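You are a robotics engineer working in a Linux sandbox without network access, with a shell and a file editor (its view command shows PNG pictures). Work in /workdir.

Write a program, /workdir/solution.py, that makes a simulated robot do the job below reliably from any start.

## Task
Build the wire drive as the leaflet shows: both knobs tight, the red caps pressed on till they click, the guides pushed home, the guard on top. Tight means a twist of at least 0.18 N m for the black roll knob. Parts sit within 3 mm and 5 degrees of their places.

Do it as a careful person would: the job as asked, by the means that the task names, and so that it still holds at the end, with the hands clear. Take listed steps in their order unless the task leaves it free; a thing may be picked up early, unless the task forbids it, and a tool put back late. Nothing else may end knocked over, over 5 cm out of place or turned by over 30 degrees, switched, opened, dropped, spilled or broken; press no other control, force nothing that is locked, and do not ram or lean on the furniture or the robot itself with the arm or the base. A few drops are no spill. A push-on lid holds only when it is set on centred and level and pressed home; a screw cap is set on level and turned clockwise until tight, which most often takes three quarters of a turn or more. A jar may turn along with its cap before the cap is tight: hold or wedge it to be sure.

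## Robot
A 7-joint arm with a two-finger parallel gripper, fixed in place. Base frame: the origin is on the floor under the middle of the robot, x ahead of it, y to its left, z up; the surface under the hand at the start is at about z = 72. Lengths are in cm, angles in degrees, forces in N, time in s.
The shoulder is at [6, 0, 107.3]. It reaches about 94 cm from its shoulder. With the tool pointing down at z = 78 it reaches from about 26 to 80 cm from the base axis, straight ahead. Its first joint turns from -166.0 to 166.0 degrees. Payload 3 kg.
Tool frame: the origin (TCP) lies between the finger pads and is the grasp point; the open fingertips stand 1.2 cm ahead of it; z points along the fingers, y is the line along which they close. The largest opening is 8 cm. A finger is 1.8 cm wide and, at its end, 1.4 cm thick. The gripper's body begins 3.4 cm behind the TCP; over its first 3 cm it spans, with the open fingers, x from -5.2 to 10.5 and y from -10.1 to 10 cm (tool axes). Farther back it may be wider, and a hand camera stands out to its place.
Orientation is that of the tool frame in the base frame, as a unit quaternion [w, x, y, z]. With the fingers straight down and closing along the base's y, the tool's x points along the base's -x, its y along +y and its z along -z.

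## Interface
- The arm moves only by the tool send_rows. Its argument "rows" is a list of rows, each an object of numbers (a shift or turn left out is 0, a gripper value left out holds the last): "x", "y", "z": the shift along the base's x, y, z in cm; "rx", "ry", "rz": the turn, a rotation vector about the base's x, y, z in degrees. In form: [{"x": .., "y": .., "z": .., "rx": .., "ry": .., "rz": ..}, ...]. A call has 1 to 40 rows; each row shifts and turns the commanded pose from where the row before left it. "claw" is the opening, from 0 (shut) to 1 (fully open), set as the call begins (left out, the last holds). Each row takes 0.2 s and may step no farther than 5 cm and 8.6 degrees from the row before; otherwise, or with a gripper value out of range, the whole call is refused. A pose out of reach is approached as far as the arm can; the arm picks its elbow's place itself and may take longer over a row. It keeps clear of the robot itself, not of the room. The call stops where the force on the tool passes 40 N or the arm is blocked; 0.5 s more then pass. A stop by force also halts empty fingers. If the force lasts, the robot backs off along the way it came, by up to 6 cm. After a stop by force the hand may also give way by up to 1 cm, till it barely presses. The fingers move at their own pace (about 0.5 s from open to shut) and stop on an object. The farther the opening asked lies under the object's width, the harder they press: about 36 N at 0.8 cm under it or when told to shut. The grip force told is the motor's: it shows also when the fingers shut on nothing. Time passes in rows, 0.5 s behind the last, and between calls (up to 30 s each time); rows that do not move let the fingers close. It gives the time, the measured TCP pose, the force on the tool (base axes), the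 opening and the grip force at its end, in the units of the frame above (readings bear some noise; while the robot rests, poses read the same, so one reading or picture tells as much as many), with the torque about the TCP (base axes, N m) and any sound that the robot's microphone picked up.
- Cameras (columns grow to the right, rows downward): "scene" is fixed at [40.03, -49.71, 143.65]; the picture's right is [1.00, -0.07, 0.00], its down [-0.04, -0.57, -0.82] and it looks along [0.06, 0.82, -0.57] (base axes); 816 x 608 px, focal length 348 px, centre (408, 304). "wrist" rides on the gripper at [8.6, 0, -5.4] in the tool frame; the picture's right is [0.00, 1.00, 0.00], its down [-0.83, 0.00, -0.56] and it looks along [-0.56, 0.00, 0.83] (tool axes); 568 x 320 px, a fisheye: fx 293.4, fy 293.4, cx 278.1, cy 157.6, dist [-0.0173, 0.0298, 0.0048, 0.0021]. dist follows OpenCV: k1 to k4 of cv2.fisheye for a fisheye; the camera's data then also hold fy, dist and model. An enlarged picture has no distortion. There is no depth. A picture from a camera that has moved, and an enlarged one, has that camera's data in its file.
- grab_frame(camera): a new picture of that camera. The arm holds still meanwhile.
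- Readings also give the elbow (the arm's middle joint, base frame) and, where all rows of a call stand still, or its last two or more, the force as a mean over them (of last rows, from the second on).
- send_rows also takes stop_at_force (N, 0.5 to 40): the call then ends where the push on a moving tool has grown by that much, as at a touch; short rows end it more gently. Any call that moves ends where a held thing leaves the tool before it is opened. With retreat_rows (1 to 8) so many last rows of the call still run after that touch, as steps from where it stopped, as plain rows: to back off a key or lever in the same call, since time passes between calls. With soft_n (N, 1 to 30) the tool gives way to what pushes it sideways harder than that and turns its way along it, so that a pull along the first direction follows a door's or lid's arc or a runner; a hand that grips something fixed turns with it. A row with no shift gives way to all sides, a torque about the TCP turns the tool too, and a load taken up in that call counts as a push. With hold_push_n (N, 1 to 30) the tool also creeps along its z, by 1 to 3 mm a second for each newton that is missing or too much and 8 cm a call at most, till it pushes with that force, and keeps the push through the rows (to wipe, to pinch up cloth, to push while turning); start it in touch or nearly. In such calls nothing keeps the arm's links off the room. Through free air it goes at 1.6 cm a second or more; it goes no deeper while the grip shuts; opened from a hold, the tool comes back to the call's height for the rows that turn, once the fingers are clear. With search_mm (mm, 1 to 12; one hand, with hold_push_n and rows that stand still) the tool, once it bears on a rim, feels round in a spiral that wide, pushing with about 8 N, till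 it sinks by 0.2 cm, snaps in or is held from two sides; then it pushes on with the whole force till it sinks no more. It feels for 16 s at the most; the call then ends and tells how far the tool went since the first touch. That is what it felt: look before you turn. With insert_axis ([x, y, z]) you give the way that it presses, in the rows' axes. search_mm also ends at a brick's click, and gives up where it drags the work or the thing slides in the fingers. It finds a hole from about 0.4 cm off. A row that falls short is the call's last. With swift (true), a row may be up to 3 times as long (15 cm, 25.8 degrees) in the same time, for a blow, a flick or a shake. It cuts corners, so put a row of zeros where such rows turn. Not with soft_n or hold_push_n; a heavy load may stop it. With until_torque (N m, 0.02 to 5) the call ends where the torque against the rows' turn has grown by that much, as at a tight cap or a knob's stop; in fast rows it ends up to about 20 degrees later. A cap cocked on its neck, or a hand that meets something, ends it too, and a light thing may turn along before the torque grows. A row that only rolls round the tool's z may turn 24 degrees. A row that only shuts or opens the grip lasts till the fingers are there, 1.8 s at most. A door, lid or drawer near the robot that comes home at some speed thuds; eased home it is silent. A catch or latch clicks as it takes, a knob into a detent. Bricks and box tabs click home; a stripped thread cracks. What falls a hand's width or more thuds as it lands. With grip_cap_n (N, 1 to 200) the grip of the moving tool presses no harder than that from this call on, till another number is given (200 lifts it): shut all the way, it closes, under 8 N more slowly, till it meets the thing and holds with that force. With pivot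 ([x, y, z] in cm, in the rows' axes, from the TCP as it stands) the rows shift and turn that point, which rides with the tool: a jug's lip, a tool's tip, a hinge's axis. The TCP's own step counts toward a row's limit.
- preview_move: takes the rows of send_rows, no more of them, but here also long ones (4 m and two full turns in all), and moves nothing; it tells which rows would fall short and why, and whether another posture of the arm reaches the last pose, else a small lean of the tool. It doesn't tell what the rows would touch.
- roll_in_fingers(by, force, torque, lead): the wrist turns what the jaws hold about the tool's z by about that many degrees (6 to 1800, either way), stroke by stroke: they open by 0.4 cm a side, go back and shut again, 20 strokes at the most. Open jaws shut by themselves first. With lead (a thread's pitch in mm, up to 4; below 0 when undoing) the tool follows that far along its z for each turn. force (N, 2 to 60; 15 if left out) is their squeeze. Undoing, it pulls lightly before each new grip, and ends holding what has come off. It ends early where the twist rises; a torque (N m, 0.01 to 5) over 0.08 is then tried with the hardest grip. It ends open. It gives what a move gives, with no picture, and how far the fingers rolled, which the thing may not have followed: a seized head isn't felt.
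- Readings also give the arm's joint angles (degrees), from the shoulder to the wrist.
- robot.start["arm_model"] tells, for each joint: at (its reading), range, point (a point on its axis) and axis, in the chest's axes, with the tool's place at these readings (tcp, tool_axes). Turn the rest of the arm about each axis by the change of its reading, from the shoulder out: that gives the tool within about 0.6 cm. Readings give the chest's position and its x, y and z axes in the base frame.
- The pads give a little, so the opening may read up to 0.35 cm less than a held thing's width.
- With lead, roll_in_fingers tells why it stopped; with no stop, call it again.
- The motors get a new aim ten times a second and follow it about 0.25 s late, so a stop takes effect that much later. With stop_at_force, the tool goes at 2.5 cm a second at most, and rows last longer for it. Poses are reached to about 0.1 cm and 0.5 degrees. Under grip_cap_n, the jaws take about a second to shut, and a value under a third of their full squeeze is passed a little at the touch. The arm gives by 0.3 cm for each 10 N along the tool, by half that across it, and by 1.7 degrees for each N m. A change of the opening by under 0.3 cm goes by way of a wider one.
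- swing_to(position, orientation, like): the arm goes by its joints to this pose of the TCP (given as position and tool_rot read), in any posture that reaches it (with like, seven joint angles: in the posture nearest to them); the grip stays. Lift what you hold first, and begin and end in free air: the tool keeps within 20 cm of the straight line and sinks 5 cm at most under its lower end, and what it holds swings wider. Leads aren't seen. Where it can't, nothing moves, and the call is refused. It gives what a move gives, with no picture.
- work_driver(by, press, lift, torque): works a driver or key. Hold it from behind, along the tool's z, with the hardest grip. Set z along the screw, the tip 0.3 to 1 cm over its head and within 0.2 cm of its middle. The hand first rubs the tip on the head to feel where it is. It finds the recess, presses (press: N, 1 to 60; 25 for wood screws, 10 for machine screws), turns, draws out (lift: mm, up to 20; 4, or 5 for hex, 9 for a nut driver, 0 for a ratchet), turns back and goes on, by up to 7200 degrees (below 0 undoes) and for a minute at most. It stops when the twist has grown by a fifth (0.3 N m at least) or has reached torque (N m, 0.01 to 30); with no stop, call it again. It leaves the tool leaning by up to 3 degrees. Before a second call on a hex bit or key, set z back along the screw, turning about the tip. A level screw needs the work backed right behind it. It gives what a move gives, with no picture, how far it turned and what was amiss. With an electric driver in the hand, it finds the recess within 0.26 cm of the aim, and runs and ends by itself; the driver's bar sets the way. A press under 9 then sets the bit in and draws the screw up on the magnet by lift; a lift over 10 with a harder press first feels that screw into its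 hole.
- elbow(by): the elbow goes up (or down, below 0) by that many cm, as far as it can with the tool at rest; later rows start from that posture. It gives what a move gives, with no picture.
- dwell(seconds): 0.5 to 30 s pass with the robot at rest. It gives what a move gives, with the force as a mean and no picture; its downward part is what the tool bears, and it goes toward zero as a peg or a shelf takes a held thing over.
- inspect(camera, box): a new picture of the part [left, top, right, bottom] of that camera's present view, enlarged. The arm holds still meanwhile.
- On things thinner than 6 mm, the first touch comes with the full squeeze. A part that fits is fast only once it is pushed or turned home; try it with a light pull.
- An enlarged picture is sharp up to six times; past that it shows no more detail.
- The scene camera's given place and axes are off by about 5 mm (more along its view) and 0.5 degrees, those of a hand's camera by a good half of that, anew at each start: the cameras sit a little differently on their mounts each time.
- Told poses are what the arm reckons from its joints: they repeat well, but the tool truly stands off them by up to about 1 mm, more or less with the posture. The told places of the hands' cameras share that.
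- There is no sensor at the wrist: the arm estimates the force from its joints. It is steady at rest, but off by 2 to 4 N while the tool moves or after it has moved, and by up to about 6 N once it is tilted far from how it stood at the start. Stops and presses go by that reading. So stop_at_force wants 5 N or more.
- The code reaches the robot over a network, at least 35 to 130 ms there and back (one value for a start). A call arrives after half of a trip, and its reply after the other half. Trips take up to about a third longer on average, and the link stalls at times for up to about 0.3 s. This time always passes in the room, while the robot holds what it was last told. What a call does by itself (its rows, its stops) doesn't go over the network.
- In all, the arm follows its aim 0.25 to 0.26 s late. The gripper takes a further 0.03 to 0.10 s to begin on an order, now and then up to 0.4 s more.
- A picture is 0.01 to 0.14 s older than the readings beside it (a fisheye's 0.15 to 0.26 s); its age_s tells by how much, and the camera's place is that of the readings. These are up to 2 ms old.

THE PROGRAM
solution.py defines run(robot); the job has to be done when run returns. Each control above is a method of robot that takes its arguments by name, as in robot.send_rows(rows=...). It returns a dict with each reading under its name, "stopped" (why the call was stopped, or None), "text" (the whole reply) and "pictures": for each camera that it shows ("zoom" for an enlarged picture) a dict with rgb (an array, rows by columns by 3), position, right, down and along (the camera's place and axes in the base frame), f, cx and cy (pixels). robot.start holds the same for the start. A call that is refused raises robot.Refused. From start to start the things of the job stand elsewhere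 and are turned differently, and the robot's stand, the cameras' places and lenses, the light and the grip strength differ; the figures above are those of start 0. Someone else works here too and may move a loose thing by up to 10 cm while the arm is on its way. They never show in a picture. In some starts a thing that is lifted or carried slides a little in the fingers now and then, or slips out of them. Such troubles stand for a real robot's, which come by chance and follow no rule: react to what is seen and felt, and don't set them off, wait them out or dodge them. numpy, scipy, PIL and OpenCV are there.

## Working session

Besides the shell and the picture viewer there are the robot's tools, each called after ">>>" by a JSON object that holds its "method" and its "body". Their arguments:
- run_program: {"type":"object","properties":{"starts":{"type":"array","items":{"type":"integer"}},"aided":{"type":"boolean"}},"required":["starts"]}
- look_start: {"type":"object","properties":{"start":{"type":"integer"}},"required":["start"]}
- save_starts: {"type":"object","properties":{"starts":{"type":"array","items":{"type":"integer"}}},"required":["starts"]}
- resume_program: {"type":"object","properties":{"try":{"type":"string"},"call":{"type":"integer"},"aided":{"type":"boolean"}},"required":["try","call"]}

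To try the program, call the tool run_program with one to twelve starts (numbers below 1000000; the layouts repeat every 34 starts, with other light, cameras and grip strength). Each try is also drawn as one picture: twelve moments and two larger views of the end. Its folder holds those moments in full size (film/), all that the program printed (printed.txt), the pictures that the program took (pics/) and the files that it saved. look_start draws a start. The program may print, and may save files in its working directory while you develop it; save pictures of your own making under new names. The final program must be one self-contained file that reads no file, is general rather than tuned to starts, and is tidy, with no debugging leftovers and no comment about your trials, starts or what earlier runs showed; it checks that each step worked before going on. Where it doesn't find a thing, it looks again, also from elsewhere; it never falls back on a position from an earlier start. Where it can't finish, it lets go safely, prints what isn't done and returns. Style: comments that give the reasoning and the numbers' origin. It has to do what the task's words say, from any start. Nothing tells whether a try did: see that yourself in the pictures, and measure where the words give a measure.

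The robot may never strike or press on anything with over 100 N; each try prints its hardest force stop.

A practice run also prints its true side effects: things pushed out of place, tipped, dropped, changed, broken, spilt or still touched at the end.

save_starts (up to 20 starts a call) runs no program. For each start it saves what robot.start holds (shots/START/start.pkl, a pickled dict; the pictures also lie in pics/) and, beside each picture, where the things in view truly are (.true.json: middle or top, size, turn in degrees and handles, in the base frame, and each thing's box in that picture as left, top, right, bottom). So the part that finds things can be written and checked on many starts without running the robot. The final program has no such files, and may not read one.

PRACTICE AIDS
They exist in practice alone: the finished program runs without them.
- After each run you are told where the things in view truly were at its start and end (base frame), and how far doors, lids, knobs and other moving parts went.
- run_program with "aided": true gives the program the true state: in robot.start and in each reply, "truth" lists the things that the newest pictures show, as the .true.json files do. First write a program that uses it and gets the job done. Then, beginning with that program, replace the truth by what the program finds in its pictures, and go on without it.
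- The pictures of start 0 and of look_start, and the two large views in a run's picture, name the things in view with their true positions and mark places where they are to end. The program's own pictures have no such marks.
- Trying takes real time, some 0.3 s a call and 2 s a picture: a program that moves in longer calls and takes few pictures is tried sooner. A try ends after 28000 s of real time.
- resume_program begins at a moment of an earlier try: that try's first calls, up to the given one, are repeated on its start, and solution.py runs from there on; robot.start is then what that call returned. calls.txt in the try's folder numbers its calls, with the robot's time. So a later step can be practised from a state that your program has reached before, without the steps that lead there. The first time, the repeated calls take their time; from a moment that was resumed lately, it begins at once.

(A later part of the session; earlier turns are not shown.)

```bash
cd /workdir && cat src/00_head.py src/10_geometry.py src/20_view.py
```

```text
"""Builds the wire drive in the leaflet's order."""

from copy import copy
from dataclasses import dataclass
from functools import cached_property
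from itertools import compress

import cv2
import numpy as np
from scipy.spatial import ConvexHull
from scipy.spatial.transform import Rotation


# ---------------------------------------------------------------------------
# Geometry (cm and degrees throughout)
# ---------------------------------------------------------------------------

EX, EY, EZ = np.eye(3)


def turn(vector):
    """Rotation matrix of a rotation vector given in degrees."""
    return Rotation.from_rotvec(vector, degrees=True).as_matrix()


def turn_vector(matrix):
    return Rotation.from_matrix(matrix).as_rotvec(degrees=True)


def unit(v):
    return v / (np.linalg.norm(v, axis=-1, keepdims=True) + 1e-12)


def wrap(angle, period=360):
    return (angle + period / 2) % period - period / 2


def dot(a, b):
    return (a * b).sum(-1)


def heading(v):
    return np.degrees(np.arctan2(v[..., 1], v[..., 0]))


def angle_between(a, b):
    return np.degrees(np.arccos(np.clip(dot(unit(a), unit(b)), -1, 1)))


def shortest_turn(a, b):
    """The smallest rotation that takes direction a to direction b."""
    axis = np.cross(a, b)
    if np.linalg.norm(axis) < 1e-6:
        axis = np.cross(a, EX if abs(a[0]) < 0.9 else EY)
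    return turn(unit(axis) * angle_between(a, b))


class Pose:
    """A rigid placement, or an array of them: pose * pose chains them, pose(points) maps points."""

    def __init__(self, p=(0, 0, 0), R=np.eye(3)):
        self.p, self.R = np.array(p, float), np.array(R, float)

    def __mul__(self, other):
        return Pose(self.p + (self.R @ other.p[..., None])[..., 0], self.R @ other.R)

    def __getitem__(self, index):
        return Pose(self.p[index], self.R[index])

    def __call__(self, points):
        offset = self.p[:, None] if self.p.ndim > 1 and np.ndim(points) > 1 else self.p
        return np.asarray(points, float) @ self.R.swapaxes(-1, -2) + offset

    def local(self, points):
        return (np.asarray(points, float) - self.p) @ self.R

    def inverse(self):
        back = self.R.swapaxes(-1, -2)
        return Pose(-(back @ self.p[..., None])[..., 0], back)

    def shifted(self, by):
        return Pose(self.p + by, self.R)

    @property
    def axis(self):
        return self.R[..., 2]

    @property
    def yaw(self):
        return heading(self.R[..., 0])


def about(axis, angle):
    return turn(np.multiply.outer(angle, axis))


def level(p, yaw=0.0):
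    return Pose(p, about(EZ, yaw))


def spun(pose, angle):
    return pose * Pose(R=about(EZ, angle))


def stacked(poses):
    return Pose([pose.p for pose in poses], [pose.R for pose in poses])


class Solid:
    """A union of convex pieces. Each is the planes of its faces (outward normal and
    offset) and a wire of points along its sharp edges."""

    def __init__(self, pieces=()):
        self.pieces = list(pieces)

    def __add__(self, other):
        return Solid(self.pieces + other.pieces)

    @cached_property
    def planes(self):
        return np.vstack([planes for planes, _ in self.pieces])

    @cached_property
    def wire(self):
        return np.vstack([wire for _, wire in self.pieces])

    def per_piece(self, operation, values):
        starts = np.cumsum([0] + [len(planes) for planes, _ in self.pieces[:-1]])
        return operation.reduceat(values, starts, axis=1)

    def placed(self, pose):
        turned = [(planes[:, :3] @ pose.R.T, planes[:, 3], wire) for planes, wire in self.pieces]
        return Solid((np.c_[normals, offsets - normals @ pose.p], pose(wire)) for normals, offsets, wire in turned)

    def heights(self, points):
        return np.atleast_2d(points) @ self.planes[:, :3].T + self.planes[:, 3]

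    def distance(self, points):
        """Distance of each point from the surface, below zero inside. Off corners it errs low."""
        if not self.pieces:
            return np.full(len(np.atleast_2d(points)), np.inf)
        return self.per_piece(np.maximum, self.heights(points)).min(1)

    def near(self, points, reach):
        """The pieces within reach of any of the points."""
        if not self.pieces:
            return self
        close = self.per_piece(np.maximum, self.heights(points)).min(0) < reach
        return Solid(compress(self.pieces, close))

    def skin(self, spacing):
        """Points all over its surface."""
        points = []
        for planes, wire in self.pieces:
            spans = zip(wire.min(0), wire.max(0))
            cloud = grid(*[np.linspace(a, b, int((b - a) / spacing) + 2) for a, b in spans])
            heights = cloud @ planes[:, :3].T + planes[:, 3]
            onto_faces = cloud - heights.max(1, keepdims=True) * planes[heights.argmax(1), :3]
            points += [wire, onto_faces[abs(heights.max(1)) < spacing / 2]]
        points = np.vstack(points)
        return points[self.distance(points) < 0.05]

    def hides(self, points, eye, grow):
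        """Which points it hides from the eye, with its faces moved out by `grow`."""
        if not self.pieces or not len(points):
            return np.zeros(len(points), bool)
        start = self.heights(points) - grow
        rise = self.heights(eye) - grow - start
        crossing = -start / np.where(abs(rise) < 1e-9, 1e-9, rise)
        enter = self.per_piece(np.maximum, np.where(rise < 0, crossing, 0))
        leave = self.per_piece(np.minimum, np.where(rise < 0, 1, crossing))
        return (np.maximum(enter, 0) < np.minimum(leave, 1)).any(1)


def convex(corners, spacing=0.4):
    hull = ConvexHull(corners)
    wire = [hull.points[hull.vertices]]
    for face, neighbours in enumerate(hull.neighbors):
        for k, other in enumerate(neighbours):
            if face < other and angle_between(hull.equations[face, :3], hull.equations[other, :3]) > 25:
                a, b = hull.points[np.delete(hull.simplices[face], k)]
                wire.append(np.linspace(a, b, int(np.linalg.norm(b - a) / spacing) + 2)[1:-1])
    return Solid([(np.unique(hull.equations.round(5), axis=0), np.vstack(wire))])


def grid(*ticks):
    return np.stack(np.meshgrid(*ticks, indexing="ij"), -1).reshape(-1, len(ticks))


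def box(x, y, z, spacing=0.4):
    """A box from its (from, to) spans along x, y and z."""
    return convex(grid(x, y, z), spacing)


def cylinder(radius, z0, z1, x=0.0, y=0.0):
    return convex(np.vstack([ring(radius, z, 16, x, y)[:, :3] for z in (z0, z1)]), 1.0)


def union(solids):
    return sum(solids, Solid())


# Edges are arrays with one row for each sample: its point, then its direction.

def line(a, b, n):
    a, b = np.array(a, float), np.array(b, float)
    along = 0.05 + 0.9 * (np.arange(n) + 0.5) / n       # corners are left out
    return np.c_[a + along[:, None] * (b - a), np.tile(unit(b - a), (n, 1))]


def polygon(corners, z, n):
    return np.vstack([line([*a, z], [*b, z], n) for a, b in zip(corners, np.roll(corners, -1, 0))])


def rectangle(x, y, z, n):
    return polygon([(x[0], y[0]), (x[1], y[0]), (x[1], y[1]), (x[0], y[1])], z, n)


def hexagon(across_flats, z, n, x=0.0, y=0.0):
    """Its corners point along y."""
    t = np.radians(np.arange(30, 390, 60))
    return polygon(across_flats / 3 ** 0.5 * np.c_[np.cos(t), np.sin(t)] + [x, y], z, n)


def ring(radius, z, n, x=0.0, y=0.0):
    t = np.arange(n) * 2 * np.pi / n
    c, s = np.cos(t), np.sin(t)
    return np.c_[x + radius * c, y + radius * s, z + 0 * t, -s, c, 0 * t]


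def lobes(radius, depth, z, count=8):
    """A wavy ring, with a crest on x."""
    t = np.arange(6 * count) * np.pi / (3 * count)
    r, dr = radius + depth * np.cos(count * t), -count * depth * np.sin(count * t)
    c, s = np.cos(t), np.sin(t)
    return np.c_[r * c, r * s, z + 0 * t, unit(np.c_[dr * c - r * s, dr * s + r * c, 0 * t])]


def cuboid(x, y, z, n):
    uprights = [line([a, b, z[0]], [a, b, z[1]], n) for a in x for b in y]
    return np.vstack([rectangle(x, y, height, n) for height in z] + uprights)


def flanks(eye, radius, z0, z1, x=0.0, y=0.0):
    """The two lines along which an upright cylinder's wall turns from the eye."""
    d = eye[:2] - [x, y]
    towards, spread = np.arctan2(d[1], d[0]), np.arccos(min(1, radius / (np.hypot(*d) + 1e-9)))
    feet = [(x + radius * np.cos(t), y + radius * np.sin(t)) for t in (towards - spread, towards + spread)]
    return np.vstack([line([*foot, z0], [*foot, z1], 6) for foot in feet])


def moved_edges(pose, edges):
    return np.c_[pose(edges[:, :3]), edges[:, 3:] @ pose.R.T]


# ---------------------------------------------------------------------------
# Pictures
# ---------------------------------------------------------------------------

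class View:
    """One picture with its camera's pose, which is the told one unless another is given."""

    def __init__(self, picture, camera=None):
        self.rgb = picture["rgb"]
        self.f, self.centre = picture["f"], np.array([picture["cx"], picture["cy"]])
        self.fisheye = picture.get("dist")
        axes = np.array([picture[k] for k in ("right", "down", "along")], float).T
        self.camera = camera or Pose(picture["position"], Rotation.from_matrix(axes).as_matrix())
        self.size = np.array(self.rgb.shape[1::-1])
        self.known_slopes = {}

    def within(self, frame):
        """The same picture, with the camera's place given in another frame."""
        view = copy(self)
        view.camera = frame.inverse() * self.camera
        return view

    @property
    def eye(self):
        return self.camera.p

    def pixels(self, points):
        q = self.camera.local(points)
        if self.fisheye is None:
            return self.centre + self.f * q[..., :2] / np.maximum(q[..., 2:], 1e-3)
        angle = np.arctan2(np.linalg.norm(q[..., :2], axis=-1), q[..., 2])
        bent = angle * (1 + sum(k * angle ** (2 * i + 2) for i, k in enumerate(self.fisheye)))
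        return self.centre + self.f * bent[..., None] * unit(q[..., :2])

    def inside(self, pixels, border=3):
        return ((pixels > border) & (pixels < self.size - 1 - border)).all(-1)

    def on_plane(self, pixels, z):
        """Where the rays of an undistorted picture meet the level plane at z."""
        q = (np.asarray(pixels, float) - self.centre) / self.f
        rays = np.concatenate([q, np.ones_like(q[..., :1])], -1) @ self.camera.R.T
        return self.eye + rays * (z - self.eye[2]) / np.minimum(rays[..., 2:], -1e-3)

    def scale(self, point):
        """Pixels per cm at that point."""
        return self.f / max(self.camera.local(point)[2], 1.0)

    @cached_property
    def smooth(self):
        # The root evens out contrast, so that edges between dark faces count too.
        return cv2.GaussianBlur(np.sqrt(self.rgb.astype(np.float32) + 4), (0, 0), 1.0)

    def slopes(self, blur):
        """Products of the blurred picture's slopes (xx, yy, xy), from which the contrast
        across any direction follows."""
        if blur not in self.known_slopes:
            image = cv2.GaussianBlur(self.smooth, (0, 0), blur) * blur
            dx, dy = (cv2.Sobel(image, -1, *order, ksize=1) for order in ((1, 0), (0, 1)))
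            self.known_slopes[blur] = np.stack([(dx * dx).sum(2), (dy * dy).sum(2), (dx * dy).sum(2)], -1) / 4
        return self.known_slopes[blur]

    def project_edges(self, edges):
        """Pixels of edge samples and the edges' normals in the picture."""
        at = self.pixels(edges[..., :3])
        along = unit(self.pixels(edges[..., :3] + 0.01 * edges[..., 3:]) - at)
        return at, along[..., ::-1] * [1, -1]

    def find_edges(self, at, normal, reach):
        """Distance along each normal to the best edge within reach, and its strength."""
        steps = np.arange(-reach - 1, reach + 1.01, 0.5)
        across = at[:, None] + steps[:, None] * normal[:, None]
        along = (normal[:, ::-1] * [1, -1])[:, None]
        profile = np.mean([sample(self.smooth, across + k * along, cv2.INTER_CUBIC) for k in (-2, 0, 2)], 0)
        slope = np.linalg.norm(profile[:, 2:] - profile[:, :-2], axis=2)
        mid = slope[:, 1:-1]
        merit = ((mid >= slope[:, 2:]) & (mid > slope[:, :-2])) * mid * np.exp(-(steps[2:-2] / reach) ** 2)
        rows, best = np.arange(len(at)), merit.argmax(1)
        before, peak, after = (slope[rows, best + k] for k in range(3))
        fine = np.clip(0.25 * (before - after) / np.minimum(before - 2 * peak + after, -1e-6), -0.25, 0.25)
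        return steps[best + 2] + fine, peak * (merit.max(1) > 0)


def sample(image, pixels, how=cv2.INTER_LINEAR):
    """The image's values at a two-dimensional array of pixels."""
    return cv2.remap(image, np.clip(pixels, -9, 9999).astype(np.float32), None, how, borderMode=cv2.BORDER_REPLICATE)
```

```bash
cd /workdir && cat src/25_fit.py src/30_models.py
```

```text
# ---------------------------------------------------------------------------
# Fitting shapes to pictures
# ---------------------------------------------------------------------------

class Shape:
    """A thing's solid and its sharp edges. `walls` are its upright cylinders
    (radius, from, to, x, y), whose outline depends on where the eye is."""

    def __init__(self, edges, walls=(), solids=()):
        self.edges, self.walls = np.vstack(edges), walls
        self.solid = union(list(solids) + [cylinder(*wall) for wall in walls])

    def visible_edges(self, view, pose, screens):
        """The edge samples that the view shows past the screens, in the thing's own frame."""
        eye = pose.local(view.eye)
        edges = np.vstack([self.edges] + [flanks(eye, *wall) for wall in self.walls])
        edges = edges[view.inside(view.pixels(pose(edges[:, :3])))]
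        edges = edges[~self.solid.hides(edges[:, :3], eye, -0.02)]      # shrunk, to spare its own edges
        return edges[~screens.hides(pose(edges[:, :3]), view.eye, 0.04)]


class Pairing:
    """A shape's edges, each paired with the best edge near it in one picture."""

    def __init__(self, view, shape, pose, reach, screens):
        self.view, self.reach = view, max(2.5, reach * view.scale(pose.p))
        edges = shape.visible_edges(view, pose, screens)
        at, self.normal = view.project_edges(moved_edges(pose, edges))
        offset, strength = view.find_edges(at, self.normal, self.reach) if len(edges) else np.zeros((2, 0))
        self.points, self.found = edges[:, :3], at + offset[:, None] * self.normal
        self.weight = np.clip((strength - 0.08) / 0.3, 0, 1)     # grain stays under 0.08

    def misses(self, pose):
        return ((self.view.pixels(pose(self.points)) - self.found) * self.normal).sum(1)

    def agreement(self, pose):
        """For each edge sample, from 0 to 1: whether the picture has an edge right there."""
        return np.sqrt(self.weight) * np.exp(-(self.misses(pose) / (0.6 * self.reach)) ** 2)


def nudged(pose, x):
    """The pose shifted and turned about its origin by x, in the base's axes."""
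    return Pose(pose.p + x[:3], turn(x[3:]) @ pose.R)


def fit(shape, pose, views, spread, reaches, screens=Solid()):
    """Moves a shape till its edges lie on those in the views, looking for them within
    ever smaller reaches. `spread` says how far each of its six freedoms may be off.
    Returns the pose and the share of its edges that the pictures bear out."""
    x, spread = np.zeros(6), np.maximum(spread, 1e-5)
    for reach in reaches:
        pairs = [Pairing(view, shape, nudged(pose, x), reach, screens) for view in views]
        weight = np.concatenate([pair.weight for pair in pairs])
        if len(weight) < 8:
            return pose, 0.0
        width = np.concatenate([np.full(len(pair.weight), pair.reach / 3) for pair in pairs])

        def misses(y):
            return np.concatenate([pair.misses(nudged(pose, y)) for pair in pairs]) / width

        miss = misses(x)
        slope = np.array([misses(x + 1e-3 * step) - miss for step in np.eye(6)]).T / 1e-3
        change = np.zeros(6)
        for _ in range(5):
            # Far-off pairs are mostly mistaken ones, so they count less and less.
            trust = 0.3 * weight / (1 + (miss + slope @ change) ** 2) ** 2
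            change = -np.linalg.solve(slope.T @ (slope * trust[:, None]) + np.diag(spread ** -2.0),
                                      slope.T @ (trust * miss) + x / spread ** 2)
        x += change
    pose = nudged(pose, x)
    return pose, float(np.concatenate([pair.agreement(pose) for pair in pairs]).mean())


def rate_shifts(shape, pose, view, shifts, blur, screens=Solid()):
    """Rates each shift of a shape by how much edge the picture has under its edges."""
    edges = moved_edges(pose, shape.visible_edges(view, pose, screens))
    if len(edges) < 8:
        return np.zeros(len(shifts))
    at, normal = view.project_edges(edges)
    per_cm = (view.pixels(edges[:, None, :3] + 0.1 * np.eye(3)) - at[:, None]) / 0.1
    at = at + (shifts @ per_cm.transpose(1, 0, 2).reshape(3, -1)).reshape(len(shifts), -1, 2)
    slopes = sample(view.slopes(max(1, round(blur * view.scale(pose.p)))), at)
    across = np.einsum("snk,nk->sn", slopes, np.float32(np.c_[normal ** 2, 2 * normal.prod(1)]))
    return np.tanh(np.sqrt(abs(across))).mean(1)


# ---------------------------------------------------------------------------
# The things. Their sizes were measured in close-up pictures, the order of work is the leaflet's.
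# ---------------------------------------------------------------------------

TABLE = 72.0
BOARD_TOP = TABLE + 1.2
PLATE_TOP = TABLE + 6.2
ALONG_X = Pose(R=turn(EY * 90))     # lays a shape's z along x
SHAFTS = [(-3.4, -2.03), (3.4, -2.03)]
AXLES = [(-3.4, 2.03), (3.4, 2.03)]
PINS = [(-7.2, -4.2), (7.2, 4.2)]
WIRE_HEIGHT = 1.0
BOSS_FACE = 7.4


def housing_shape():
    """Its origin is the middle of the plate's top; x runs from IN to OUT, y towards the motor."""
    plate = (-8.5, 8.5), (-5.5, 5.5)
    arrow = [(-1.79, -4.92), (1.82, -4.92), (1.82, -5.28), (2.7, -4.8), (1.82, -4.32), (1.82, -4.68), (-1.79, -4.68)]
    edges = [rectangle(*plate, 0, 24), rectangle(*plate, -1, 8), rectangle((-0.835, 0.835), (-0.535, 0.535), 0, 8),
             polygon(arrow, 0, 5)]
    motor = cylinder(2.0, 5.0, 11.8).placed(Pose([0, 0, -3.4], turn(EX * -90)))
    solids = [box(*plate, (-1, 0)), box((-7, 7), (-5, 5), (-6, -1), 2), box((-8.5, 8.5), (-6, 6), (-6.2, -5.8)), motor]
    walls = []
    for x, y in SHAFTS:
        hexagonal = hexagon(1.2, 1.335, 3, x, y)
        edges += [hexagonal, ring(0.183, 2.59, 12, x, y)]
        solids += [cylinder(0.62, 0, 1.335, x, y)]
        walls += [(0.3, 1.7, 2.45, x, y)]
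    for x, y in AXLES:
        edges += [ring(1.0, 0.39, 24, x, y), ring(0.293, 2.47, 12, x, y)]
        solids += [cylinder(1.0, 0, 0.39, x, y)]
        walls += [(0.49, 0.39, 1.7, x, y), (0.4, 1.7, 2.35, x, y)]
    for side in (-1, 1):
        boss = (side * 6.01, side * 7.39), (-1.185, 1.185), (0, 2.16)
        edges += [cuboid(*boss, 5)] + [moved_edges(ALONG_X, ring(0.464, x, 12, -WIRE_HEIGHT)) for x in boss[0]]
        solids += [box(*boss)]
    for x, y in grid((-7.2, 7.2), (-4.2, 4.2)):
        edges += [ring(0.6, 5.0, 20, x, y)]
        walls += [(0.6, 0, 5.0, x, y)]
    for x, y in PINS:
        edges += [ring(0.175, 6.0, 10, x, y)]
        walls += [(0.35, 5.0, 5.6, x, y)]
        solids += [cylinder(0.2, 5.6, 6.0, x, y)]
    return Shape(edges, walls, solids)


def board_shape(fittings):
    """Its origin is the middle of its top; y runs away from the robot."""
    spans = (-8.5, 8.5), (-13.5, 13.5)
    return Shape([rectangle(*spans, 0, 30)], solids=[box(*spans, (-1.2, 0))] + fittings)


def peg(x, y, collar, radius, height):
    return cylinder(1.2, 0, collar, x, y) + cylinder(radius, collar, height, x, y)


def rails(x, y):
    return box((x - 0.8, x + 0.8), (y - 1.1, y + 1.1), (0, 0.3))


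HOUSING = housing_shape()
ROLL_BOARD = board_shape(
    [peg(x, -10, 0.75, 0.6, 1.4) + peg(x, -3.5, 0.6, 0.5, 1.4) + cylinder(0.3, 0, 0.8, x, 3.5) for x in (-4.2, 4.2)]
    + [box((2.7, 5.7), (8.8, 11.2), (0, 1.0)), rails(-5.1, 10.1)])
GUARD_BOARD = board_shape(
    [peg(x, -10, 0.5, 0.4, 1.1) for x in (-4.5, 4.5)] + [rails(1.1, -4)]
    + [box((x - 0.4, x + 0.4), (3, 11), (0, 0.75)) for x in (-5, 5)])


@dataclass(eq=False)
class Kind:
    """A sort of part. Its origin is its middle, and it goes into its seat along its -z."""
    name: str
    colour: str
    shape: Shape
    half_height: float
    width: float            # across the jaws
    grip: float = 0.0       # where along its z the pads take it
    period: float = 0       # degrees about z after which it is the same; 0 if round
    reversible: bool = False        # whether both ends are alike
    rests: tuple = (0,)     # tilts from upright at which it can be put down, the most useful first
    steady: float = 20      # degrees off level from which it settles when let go: half its tipping angle
    patch: np.ndarray = None        # outline of its coloured part, if that isn't all of it

    @cached_property
    def outline(self):
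        return self.shape.solid.wire if self.patch is None else self.patch


def guide_shape():
    tip = convex(np.vstack([ring(0.45, -1.5, 16)[:, :3], ring(0.2, -2.15, 16)[:, :3]]))
    return Shape([ring(0.75, 2.145, 28), ring(0.75, 0.16, 28), ring(0.2, -2.145, 12)],
                 [(0.75, 0.16, 2.145), (0.453, -1.5, 0.16)], [tip])


BLOCK_SPANS = (-0.787, 0.787), (-0.489, 0.489), (-1.895, 1.895)
GUARD_SPANS = (-8.2, 8.2), (-5.2, 5.2)

BLOCK = Kind("brass guide block", "brass", Shape(
    [cuboid(*BLOCK_SPANS, 9)] + [moved_edges(ALONG_X, ring(0.12, x, 8)) for x in BLOCK_SPANS[0]],
    solids=[box(*BLOCK_SPANS)]), 1.9, 1.0, grip=1.0, period=180, reversible=True, rests=(0, 90), steady=7)
WASHER = Kind("brass thrust washer", "brass", Shape(
    [ring(r, z, n) for r, n in ((1.385, 36), (0.828, 24)) for z in (-0.2, 0.2)], [(1.385, -0.2, 0.2)]),
    0.2, 2.8, reversible=True)
DRIVE_ROLL = Kind("blue drive roll", "blue", Shape(
    [e for z in (-1, 1) for e in (ring(2.0, 0.533 * z, 48), hexagon(1.235, 0.6 * z, 5))], [(2.0, -0.533, 0.533)]),
    0.6, 4.0, period=60, reversible=True, patch=ring(1.5, 0.6, 24)[:, :3])
KNOB = Kind("black roll knob", "black", Shape(
    [ring(0.985, -1.385, 36), ring(0.53, -1.4, 12), lobes(1.222, 0.06, 0.0), lobes(1.222, 0.06, 1.385)],
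    [(0.985, -1.385, 0.0)], [cylinder(1.24, 0, 1.385)]), 1.4, 2.5, grip=0.7, period=45, rests=(0, 90, 180), steady=15)
PRESSURE_ROLL = Kind("black pressure roll", "black", Shape(
    [e for z in (-1, 1) for e in (ring(1.997, 0.57 * z, 48), ring(0.62, 0.6 * z, 20))], [(1.997, -0.57, 0.57)]),
    0.6, 4.0, reversible=True)
CAP = Kind("red axle cap", "red", Shape(
    [ring(0.897, -0.7, 36), ring(0.52, -0.7, 16), ring(0.897, 0.58, 36), ring(0.783, 0.7, 24)],
    [(0.897, -0.7, 0.58)], [cylinder(0.783, 0.58, 0.7)]), 0.7, 1.8, rests=(0, 90, 180))
INLET_GUIDE = Kind("white inlet guide", "white", guide_shape(), 2.15, 1.5, grip=1.75, rests=(90,), steady=12)
OUTLET_GUIDE = Kind("brass outlet guide", "brass", guide_shape(), 2.15, 1.5, grip=1.75, rests=(90,), steady=12)
GUARD = Kind("amber guard", "amber", Shape(
    [rectangle(*GUARD_SPANS, -0.8, 24), ring(0.98, 1.22, 24), ring(0.98, -0.8, 24)]
    + [ring(0.39, -0.8, 12, *pin) for pin in PINS],
    [(0.98, -0.8, 1.2)], [box(*GUARD_SPANS, (-1.2, -0.8))]), 1.2, 2.0, grip=0.4, period=180)
GUIDES = INLET_GUIDE, OUTLET_GUIDE
LOOSE_KINDS = [BLOCK, WASHER, DRIVE_ROLL, KNOB, PRESSURE_ROLL, CAP, INLET_GUIDE, OUTLET_GUIDE]


@dataclass(eq=False)
class Seat:
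    """Where a part belongs in the housing's frame. It goes in from `run` out along its z, meets
    the close fit at `rim`, and slides home by its weight from `drop`."""
    kind: Kind
    pose: Pose
    run: float
    rim: float
    drop: float = 0.0


SEATS = (
    [Seat(BLOCK, Pose([0, 0, 0.9]), 1.0, 1.0)]
    + [Seat(WASHER, Pose([x, y, 0.2]), 2.6, 1.35, 0.6) for x, y in SHAFTS]
    + [Seat(DRIVE_ROLL, Pose([x, y, WIRE_HEIGHT]), 2.2, 0.95, 0.5) for x, y in SHAFTS]
    + [Seat(KNOB, Pose([x, y, 3.0]), 1.0, 1.0) for x, y in SHAFTS]
    + [Seat(PRESSURE_ROLL, Pose([x, y, WIRE_HEIGHT]), 2.1, 2.1, 0.9) for x, y in AXLES]
    + [Seat(CAP, Pose([x, y, 2.4]), 0.8, 0.8) for x, y in AXLES]
    + [Seat(kind, Pose([side * (BOSS_FACE - 0.15), 0, WIRE_HEIGHT], turn(EY * side * 90)), 2.3, 1.7)
       for kind, side in ((INLET_GUIDE, -1), (OUTLET_GUIDE, 1))]
    + [Seat(GUARD, Pose([0, 0, 6.2]), 1.0, 1.0)])


# The hand, in the tool frame.

def pad_edges(opening):
    """The dark pads' borders that the wrist camera sees."""
    edges = []
    for side in (-1, 1):
        def at(x, y, z):
            return [x, side * (opening / 2 + y), z]
        edges += [line(at(0.87, 0.932, -0.5), at(0.87, 0.932, 0.85), 14),
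                  line(at(-0.83, 0.812, -0.56), at(0.82, 0.812, -0.56), 14),
                  line(at(-0.86, 0.12, -0.56), at(-0.86, 0.7, -0.56), 8),
                  line(at(0.87, 0.12, 0.95), at(0.87, 0.8, 0.95), 8)]
    return Shape(edges)


# Their outlines were felt by touching a pin.
FINGER = (box((-0.9, 0.9), (0, 1.4), (-0.6, 1.2))
          + convex(np.vstack([grid((-0.9, 0.9), (0.8, 1.45), [-0.5]), grid((-1.0, 1.0), (1.1, 2.35), [-2.1]),
                              grid((-1.1, 1.1), (1.3, 2.9), [-3.4])])))
PALM = (convex(np.vstack([grid((-1.75, 1.75), (-9.6, 9.6), [-3.4]), grid((-2.05, 2.05), (-10.2, 10.2), [-4.6]),
                          grid((-2.5, 2.5), (-10.2, 10.2), [-6.4]), grid((-3.1, 3.1), (-10.2, 10.2), [-10.6])]), 0.6)
        + box((-5.2, -2.9), (-1.6, 1.6), (-7.8, -4.3), 1.0)
        + box((7.6, 11.0), (-1.5, 1.5), (-8.2, -4.7), 1.0)      # the camera
        + box((3.0, 9.5), (-1.5, 1.5), (-12, -7.5), 2.0)        # its stalk
        + cylinder(5.5, -24, -10.6))


FINGER_SKIN, PALM_SKIN = FINGER.skin(0.5), PALM.skin(1.0)


def jaws(opening):
    return [level([0, side * opening / 2, 0], 90 - side * 90) for side in (-1, 1)]


def fingers(opening):
    return union(FINGER.placed(jaw) for jaw in jaws(opening))


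def finger_skin(opening):
    return np.vstack([jaw(FINGER_SKIN) for jaw in jaws(opening)])
```

```bash
cd /workdir && cat src/35_find.py src/50_arm.py
```

```text
# ---------------------------------------------------------------------------
# Finding parts
# ---------------------------------------------------------------------------

@dataclass(eq=False)
class Part:
    kind: Kind
    pose: Pose
    score: float = 1.0

    @property
    def solid(self):
        return self.kind.shape.solid.placed(self.pose)


def disc(radius):
    return cv2.getStructuringElement(cv2.MORPH_ELLIPSE, (2 * max(1, int(radius)) + 1,) * 2)


def tones(view, white):
    """Brightness, redness and yellowness, all relative to the table's colour. Measured:
    wood 0.6, 0.2, 0.3; brass 0.6, 0.2, 0.8; blue 0.5, -0.5, -0.6; red 0.5, 1.0, 0.1; black 0.3, 0, 0."""
    colour = (cv2.GaussianBlur(view.rgb, (0, 0), 0.8).astype(np.float32) + 2) / np.float32(white)
    red, green, blue = np.moveaxis(colour, -1, 0)
    return colour.mean(-1), np.log(red / green), np.log(green / blue)


def ramp(values, zero, one):
    return np.clip((values - zero) / (one - zero), 0, 1)


def colour_map(view, colour, white):
    """How well each pixel has the colour, from 0 to 1."""
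    bright, red, yellow = tones(view, white)
    if colour == "brass":       # the amber guard is redder, the yellow tray yellower
        return ramp(yellow, 0.3, 0.7) * ramp(yellow, 1.4, 1.1) * ramp(red, 0.42, 0.32) * ramp(bright, 0.15, 0.3)
    if colour == "blue":
        return ramp(yellow, -0.2, -0.5) * ramp(red, -0.1, -0.35)
    if colour == "red":
        return ramp(red, 0.35, 0.75) * ramp(yellow, 0.6, 0.35)
    if colour == "black":       # the housing's foot is blacker than any part
        return ramp(bright, 0.6, 0.3) * ramp(bright, 0.1, 0.16) * ramp(abs(red), 0.3, 0.15) * ramp(yellow, -0.3, -0.15)
    # White shows against the pale table only as a narrow thing brighter than its surroundings.
    side = int(2.2 * view.scale(view.on_plane(view.centre, BOARD_TOP)))
    around = cv2.morphologyEx(bright, cv2.MORPH_OPEN, np.ones((side, side), np.uint8))
    return ramp(bright / around, 1.0, 1.2) * ramp(abs(yellow), 0.2, 0.1) * ramp(bright, 0.7, 0.95)


def seeds(colours, scale):
    """Pixels in the middle of part-sized patches of a colour map, the widest first."""
    mask = cv2.morphologyEx((colours > 0.55).astype(np.uint8), cv2.MORPH_OPEN, disc(0.1 * scale))
    for contour in cv2.findContours(mask, cv2.RETR_CCOMP, cv2.CHAIN_APPROX_SIMPLE)[0]:
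        if cv2.contourArea(contour) < 4 * scale ** 2:       # fills the bores
            cv2.fillPoly(mask, [contour], 1)
    depth = cv2.distanceTransform(np.pad(mask, 1), cv2.DIST_L2, 5)[1:-1, 1:-1]
    found = []
    while depth.max() > 0.3 * scale:
        _, width, _, pixel = cv2.minMaxLoc(depth)
        if width < 2.8 * scale:
            found.append(np.array(pixel, float))
        cv2.circle(depth, pixel, int(1.5 * width + 0.8 * scale), 0, -1)
    return found


def silhouette(view, solid):
    mask = np.zeros(view.size[::-1], np.uint8)
    for _, wire in solid.pieces:
        cv2.fillConvexPoly(mask, cv2.convexHull(np.clip(view.pixels(wire), -9999, 9999).round().astype(np.int32)), 1)
    return mask


def lies(kind):
    """The ways in which a part may lie, as (tilt from upright, rotation)."""
    def all_round(tilt, step, spin=0, period=360):
        return [(tilt, turn(EZ * yaw) @ turn(EY * tilt) @ turn(EZ * spin)) for yaw in range(0, period, step)]

    if kind is BLOCK:
        return all_round(0, 15, 0, 180) + all_round(90, 12, 0, 180) + all_round(90, 12, 90, 180)
    if kind in GUIDES:
        return all_round(90, 10)
    flat = all_round(0, 20 if kind is DRIVE_ROLL else 360, 0, 60)
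    if kind.reversible:
        return flat + all_round(14, 45) + all_round(28, 30)
    return flat + all_round(180, 360) + all_round(85, 15) + all_round(22, 45) + all_round(158, 45)


class Finder:
    """Finds loose parts in one view, given the fixed things that they can rest on."""

    def __init__(self, view, white, furniture, hand):
        self.view, self.white, self.furniture, self.screens = view, white, furniture, furniture + hand
        self.hand = cv2.dilate(silhouette(view, hand), disc(6))

    def ground(self, pixel):
        """The point of the furniture that the pixel shows."""
        ray = np.linspace(self.view.on_plane(pixel, PLATE_TOP + 0.3), self.view.on_plane(pixel, TABLE), 40)
        return ray[np.argmax(self.furniture.distance(ray) < 0.1)]

    def set_on(self, kind, pose, height):
        """Slides the pose along its ray till the part's lowest point is at that height."""
        lowest = (kind.shape.solid.wire @ pose.R[2]).min()
        return Pose(self.view.on_plane(self.view.pixels(pose.p), height - lowest), pose.R)

    def guesses(self, kind, seed, ground, colours):
        """For each way of lying, the best place near the seed and its rating."""
        ticks = np.arange(-1.5, 1.51, 0.12)
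        shifts = grid(ticks, ticks, [0])
        shifts = shifts[np.linalg.norm(shifts, axis=1) < 1.55]
        spots = 0.7 * kind.outline[::len(kind.outline) // 16]
        for _, R in lies(kind):
            pose = self.set_on(kind, Pose(self.view.on_plane(seed, ground), R), ground)
            coloured = sample(colours, self.view.pixels(pose(spots) + shifts[:, None])).mean(1)
            likely = coloured > 0.7 * coloured.max()
            if likely.any():
                rating = rate_shifts(kind.shape, pose, self.view, shifts[likely], 0.06) * (1 + coloured[likely])
                yield rating.max(), kind, pose.shifted(shifts[likely][rating.argmax()])

    def settle(self, kind, pose):
        """Fitted poses: first a free one, then those in which it lies flat on a known level."""
        view, screens = self.view, self.screens.near(np.linspace(pose.p + EZ * 2, self.view.eye, 30), 3)
        spins = np.arange(0, kind.period, 15) if 0 < kind.period < 180 else [0]
        pose, agreement = max((fit(kind.shape, spun(pose, spin), [view], [0.4, 0.4, 0.5, 10, 10, 10],
                                   [0.2, 0.15, 0.1, 0.06, 0.04], screens) for spin in spins), key=lambda f: f[1])
        yield pose, 0.88 * agreement     # odd poses are the rarer ones
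        for axis in (EZ, -EZ, unit(pose.axis * [1, 1, 0])):
            R = shortest_turn(pose.axis, axis) @ pose.R
            if kind is BLOCK and abs(axis[2]) < 0.5:
                face = R[:, np.argmax(abs(R[2]))]
                R = shortest_turn(face, EZ * np.sign(face[2])) @ R
            if np.linalg.norm(turn_vector(R @ pose.R.T)) < 9:
                for height in (TABLE, BOARD_TOP, BOARD_TOP + 0.8, PLATE_TOP):
                    flat = self.set_on(kind, Pose(pose.p, R), height)
                    if abs(flat.p[2] - pose.p[2]) < 1.5 and self.rests(kind, flat):
                        yield fit(kind.shape, flat, [view], [0.2, 0.2, 0.05, 0.3, 0.3, 5], [0.1, 0.06, 0.04], screens)

    def rests(self, kind, pose):
        """Whether it touches the furniture there, neither afloat nor sunk in."""
        return abs(self.furniture.distance(pose(kind.shape.solid.wire)).min()) < 0.45

    def judge(self, kind, pose, agreement, colours):
        """Scores a pose by its edges and by the colour being inside it rather than around it."""
        shape = kind.shape.solid if kind.patch is None else Solid([(None, kind.patch)])
        inner = silhouette(self.view, Solid((None, pose(wire)) for _, wire in shape.pieces))
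        around = cv2.dilate(inner, disc(0.35 * self.view.scale(pose.p))) > inner
        points = pose(0.7 * kind.outline)
        shown = self.view.inside(self.view.pixels(points)) & ~self.screens.hides(points + EZ * 0.6, self.view.eye, 0)
        if shown.mean() < 0.75 or not around.any():
            return 0.0
        contrast = colours[inner > 0].mean() - colours[around].mean()
        return agreement * np.sqrt(ramp(contrast, 0.1, 0.8) * shown.mean()) * (1.0 if self.rests(kind, pose) else 0.8)

    def which_end(self, cap):
        """A cap looks much the same from both ends, but for its dark bore."""
        toward = np.sign(cap.axis @ (self.view.eye - cap.p))
        middle, rim = (sample(self.view.smooth, self.view.pixels(cap(ring(r, 0.7 * toward, 12)[None, :, :3]))).mean()
                       for r in (0.2, 0.68))
        return cap if (middle < 0.9 * rim) == (toward < 0) else cap * Pose(R=turn(EX * 180))

    def identify(self, seed, ground, kinds, colours):
        guesses = sorted((g for kind in kinds for g in self.guesses(kind, seed, ground, colours)), key=lambda g: -g[0])
        tried, parts = [], []
        for rating, kind, pose in guesses:
            if rating < 0.8 * guesses[0][0] or len(tried) == 6:
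                break
            if any(kind is other and angle_between(pose.axis, axis) < 18 for other, axis in tried):
                continue
            tried.append((kind, pose.axis))
            for fitted, agreement in self.settle(kind, self.which_end(pose) if kind is CAP else pose):
                if kind is not CAP or self.which_end(fitted) is fitted:
                    parts.append(Part(kind, fitted, self.judge(kind, fitted, agreement, colours)))
        return max(parts, key=lambda part: part.score, default=None)

    def parts(self, names, wanted=lambda point: True):
        """The parts of the named colours whose places are `wanted`, the surest first."""
        scale = self.view.scale(self.view.on_plane(self.view.centre, BOARD_TOP))
        parts = []
        for name in names:
            colours = (colour_map(self.view, name, self.white) * (1 - self.hand)).astype(np.float32)
            for seed in seeds(colours, scale):
                point = self.ground(seed)
                explained = any(part.score > 0.55 and silhouette(self.view, part.solid)[int(seed[1]), int(seed[0])]
                                for part in parts)
                if wanted(point) and not explained:
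                    kinds = [kind for kind in LOOSE_KINDS if kind.colour == name]
                    parts += filter(None, [self.identify(seed, point[2], kinds, colours)])
        kept = []
        for part in sorted(parts, key=lambda part: -part.score):
            if part.score > 0.35 and all(other.solid.distance(part.pose.p)[0] > 0.8 for other in kept):
                kept.append(part)
        return kept


# ---------------------------------------------------------------------------
# The arm
# ---------------------------------------------------------------------------

DOWN = np.diag([-1.0, 1.0, -1.0])      # fingers down, the camera looking towards +x
ROW_SHIFT, ROW_TURN, MAX_ROWS = 4.5, 8.3, 40    # just inside the limits of send_rows
FULL_OPENING = 8.0


def tool_axes(yaw, pitch=0.0):
    """Fingers down and the camera looking along yaw; pitch > 0 lifts the camera."""
    return about(EZ, yaw) @ about(EY, pitch) @ DOWN


def tool_yaw(R):
    return heading(R[..., 1]) - 90


class Kinematics:
    """What the arm reaches with its elbow up. The sizes are those of robot.start["arm_model"]."""
    UPPER, FORE = 32.66, 39.28      # shoulder to elbow, elbow to wrist
    CRANK = 12.1                    # angle between the forearm's axis and the line to the elbow
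    ASIDE, AHEAD = 8.8, 20.7        # from the wrist to the TCP, across and along the tool
    SPAN = 24.0, 71.3               # shoulder to wrist, with the elbow a little inside its limits

    def __init__(self, start):
        chest = Pose(start["chest position"], np.array(start["chest axes"]).T)
        self.shoulder = chest(start["arm_model"]["point"][1])

    def bearing(self, point):
        return heading(point - self.shoulder)

    def radius(self, point):
        return np.linalg.norm((point - self.shoulder)[..., :2], axis=-1)

    def solve(self, poses):
        """Whether the poses are in easy reach, the wrist's places, and the last joint's turn from its middle."""
        z = poses.axis
        hinge = unit(np.cross(EZ, poses.p - self.shoulder))     # the sixth joint's axis
        for _ in range(6):
            offset = unit(np.cross(z, hinge))
            wrist = poses.p - self.AHEAD * z - self.ASIDE * offset
            span = np.linalg.norm(wrist - self.shoulder, axis=-1)
            side = unit(np.cross(EZ, wrist - self.shoulder))
            cosine = (span ** 2 + self.FORE ** 2 - self.UPPER ** 2) / (2 * span * self.FORE)
            dip = np.arccos(np.clip(cosine, -1, 1))[..., None] + np.radians(self.CRANK)
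            straight = unit(wrist - self.shoulder)
            forearm = np.cos(dip) * straight + np.sin(dip) * np.cross(side, straight)
            # With tool and forearm nearly in line the arm swings its elbow instead of its wrist.
            across = np.cross(forearm, z)
            hinge = unit(across * np.sign(dot(across, side) + 0.1)[..., None] + 0.15 * side)
        bend = np.degrees(np.arctan2(dot(forearm, offset), dot(forearm, z)))
        roll = wrap(np.degrees(np.arctan2(dot(offset, poses.R[..., 1]), -dot(offset, poses.R[..., 0]))) + 45)
        most_roll = np.interp(angle_between(forearm, z), [10, 35], [100, 152])     # the joint allows 164
        ok = (span > self.SPAN[0]) & (span < self.SPAN[1]) & (bend > -24) & (abs(roll) < most_roll)
        return ok, wrist, roll

    def twist(self, pose):
        """The tool's yaw, unwrapped so that the last joint stays within its range."""
        rough = self.bearing(pose.p) + 45 - self.solve(pose)[2]
        return rough + wrap(tool_yaw(pose.R) - rough)


class Arm:
    """Sends the rows, and keeps the latest readings and the commanded pose."""

    def __init__(self, robot):
        self.robot = robot
        self.joints = Kinematics(robot.start)
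        self.read(robot.start)
        self.aim = self.pose
        self.lens = View(robot.start["pictures"]["wrist"]).within(self.pose)
        self.heard = ""

    def read(self, reply):
        w, x, y, z = reply["tool_rot"]
        self.pose = Pose(reply["position"], Rotation.from_quat([x, y, z, w]).as_matrix())
        self.force = np.array(reply.get("mean force", reply["wrist_force"]))
        self.opening = reply["opening"]
        self.reply = reply

    def call(self, control, aim=None, **arguments):
        """Runs a control. Rows count from the commanded pose, which is `aim` if all went
        as sent. Otherwise it is reckoned from the measured pose and the arm's give."""
        self.read(getattr(self.robot, control)(**arguments))
        self.heard += self.reply["text"]
        give = self.pose.R @ (self.force @ self.pose.R * [0.015, 0.015, 0.03])
        felt = self.pose.shifted(-give if np.linalg.norm(self.force) > 3.5 else 0)
        if aim is None or self.reply["stopped"] or np.linalg.norm(aim.p - felt.p) > 0.3:
            self.aim = felt
        else:
            # Joint friction scatters single readings, so they are only blended in.
            self.aim = Pose(aim.p + 0.2 * (felt.p - aim.p), turn(0.2 * turn_vector(felt.R @ aim.R.T)) @ aim.R)
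        return self.reply

    def blend(self, a, b, share):
        """The pose that share of the way from a to b, turning the way the last joint allows."""
        yaw_a, yaw_b = self.joints.twist(a), self.joints.twist(b)
        lean_a = about(EZ, -yaw_a) @ a.R
        lean = turn_vector(about(EZ, -yaw_b) @ b.R @ lean_a.T)
        R = about(EZ, yaw_a + share * (yaw_b - yaw_a)) @ about(lean, share) @ lean_a
        return Pose(a.p + np.multiply.outer(share, b.p - a.p), R)

    def between(self, a, b, step, step_turn):
        """Poses from a to b, one for each row."""
        R = self.blend(a, b, np.linspace(0, 1, 11)).R
        turned = 10 * np.linalg.norm(turn_vector(R[1:] @ R[:-1].swapaxes(1, 2)), axis=1).max()
        n = int(np.ceil(max(np.linalg.norm(b.p - a.p) / step, turned / step_turn)))
        return list(self.blend(a, b, np.arange(1, n + 1) / n))

    def rows(self, poses):
        steps = [np.r_[b.p - a.p, turn_vector(b.R @ a.R.T)] for a, b in zip([self.aim] + poses, poses)]
        return [dict(zip(("x", "y", "z", "rx", "ry", "rz"), step.tolist())) for step in steps]

    def path(self, start, goals, step=ROW_SHIFT, step_turn=ROW_TURN):
        """One pose for each row. It waits a row at each corner, which the arm would cut."""
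        poses = []
        for a, b in zip([start, *goals], goals):
            if not alike(a, b, 0.002, 0.02):
                poses += poses[-1:] + self.between(a, b, step, step_turn)
        return poses or [goals[-1]]

    def move(self, *goals, step=ROW_SHIFT, settle=0, **options):
        """Goes through the goals in straight lines. True unless it was stopped."""
        poses = self.path(self.aim, goals, step) + [goals[-1]] * settle
        rows = self.rows(poses)
        for i in range(0, len(rows), MAX_ROWS):
            if self.call("send_rows", poses[i:i + MAX_ROWS][-1], rows=rows[i:i + MAX_ROWS], **options)["stopped"]:
                return False
        return True

    def trim(self, goal, point):
        """Joint friction leaves the tool up to 1 mm off. This aims further till the point of
        the tool is where the goal has it, and keeps going down meanwhile, as the tool will."""
        for _ in range(4):
            miss = goal(point) - self.pose(point)
            miss -= goal.axis * (miss @ goal.axis)
            if np.linalg.norm(miss) < 0.025:
                break
            self.move(self.aim.shifted(miss))

    def set_opening(self, width, **options):
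        claw = float(np.clip(width / FULL_OPENING, 0, 1))
        self.call("send_rows", self.aim, rows=[{}], claw=claw, **options)
        return self.opening

    @property
    def hand(self):
        return (fingers(self.opening) + Solid(PALM.pieces[:1])).placed(self.pose)

    def calibrate(self):
        """The camera sits up to 0.8 cm off its told place. The pads, which it always sees, say how."""
        view, pads = self.picture(self.pose(EZ * 0.3), 6.5).within(self.pose), pad_edges(self.opening)
        shifts = grid(*[np.arange(-0.96, 0.97, 0.08)] * 3)
        rough = Pose(shifts[rate_shifts(pads, Pose(), view, shifts, 0.06).argmax()])
        found, agreement = fit(pads, rough, [view], [1, 1, 1, 0, 0, 0], [0.2, 0.12, 0.06, 0.05])
        self.lens.camera = found.inverse() * self.lens.camera
        return agreement

    def picture(self, point, radius):
        """An enlarged wrist picture of what lies within `radius` of the point."""
        target = self.pose.local(point)
        half = max(self.lens.f * np.arctan(radius / np.linalg.norm(target - self.lens.eye)), self.lens.size[0] / 12)
        middle = np.clip(self.lens.pixels(target), 20, self.lens.size - 20)
        # The box has to stay within the frame; the enlargement is square about its middle.
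        half = np.minimum(half, np.minimum(middle, self.lens.size - middle))
        reply = self.robot.inspect(camera="wrist", box=np.r_[middle - half, middle + half].tolist())
        # The camera's told place strays by 1 mm from the told tool, to which it is in truth fixed.
        return View(reply["pictures"]["zoom"], self.pose * self.lens.camera)


def alike(a, b, distance, angle):
    return np.linalg.norm(a.p - b.p) < distance and np.linalg.norm(turn_vector(a.R @ b.R.T)) < angle
```

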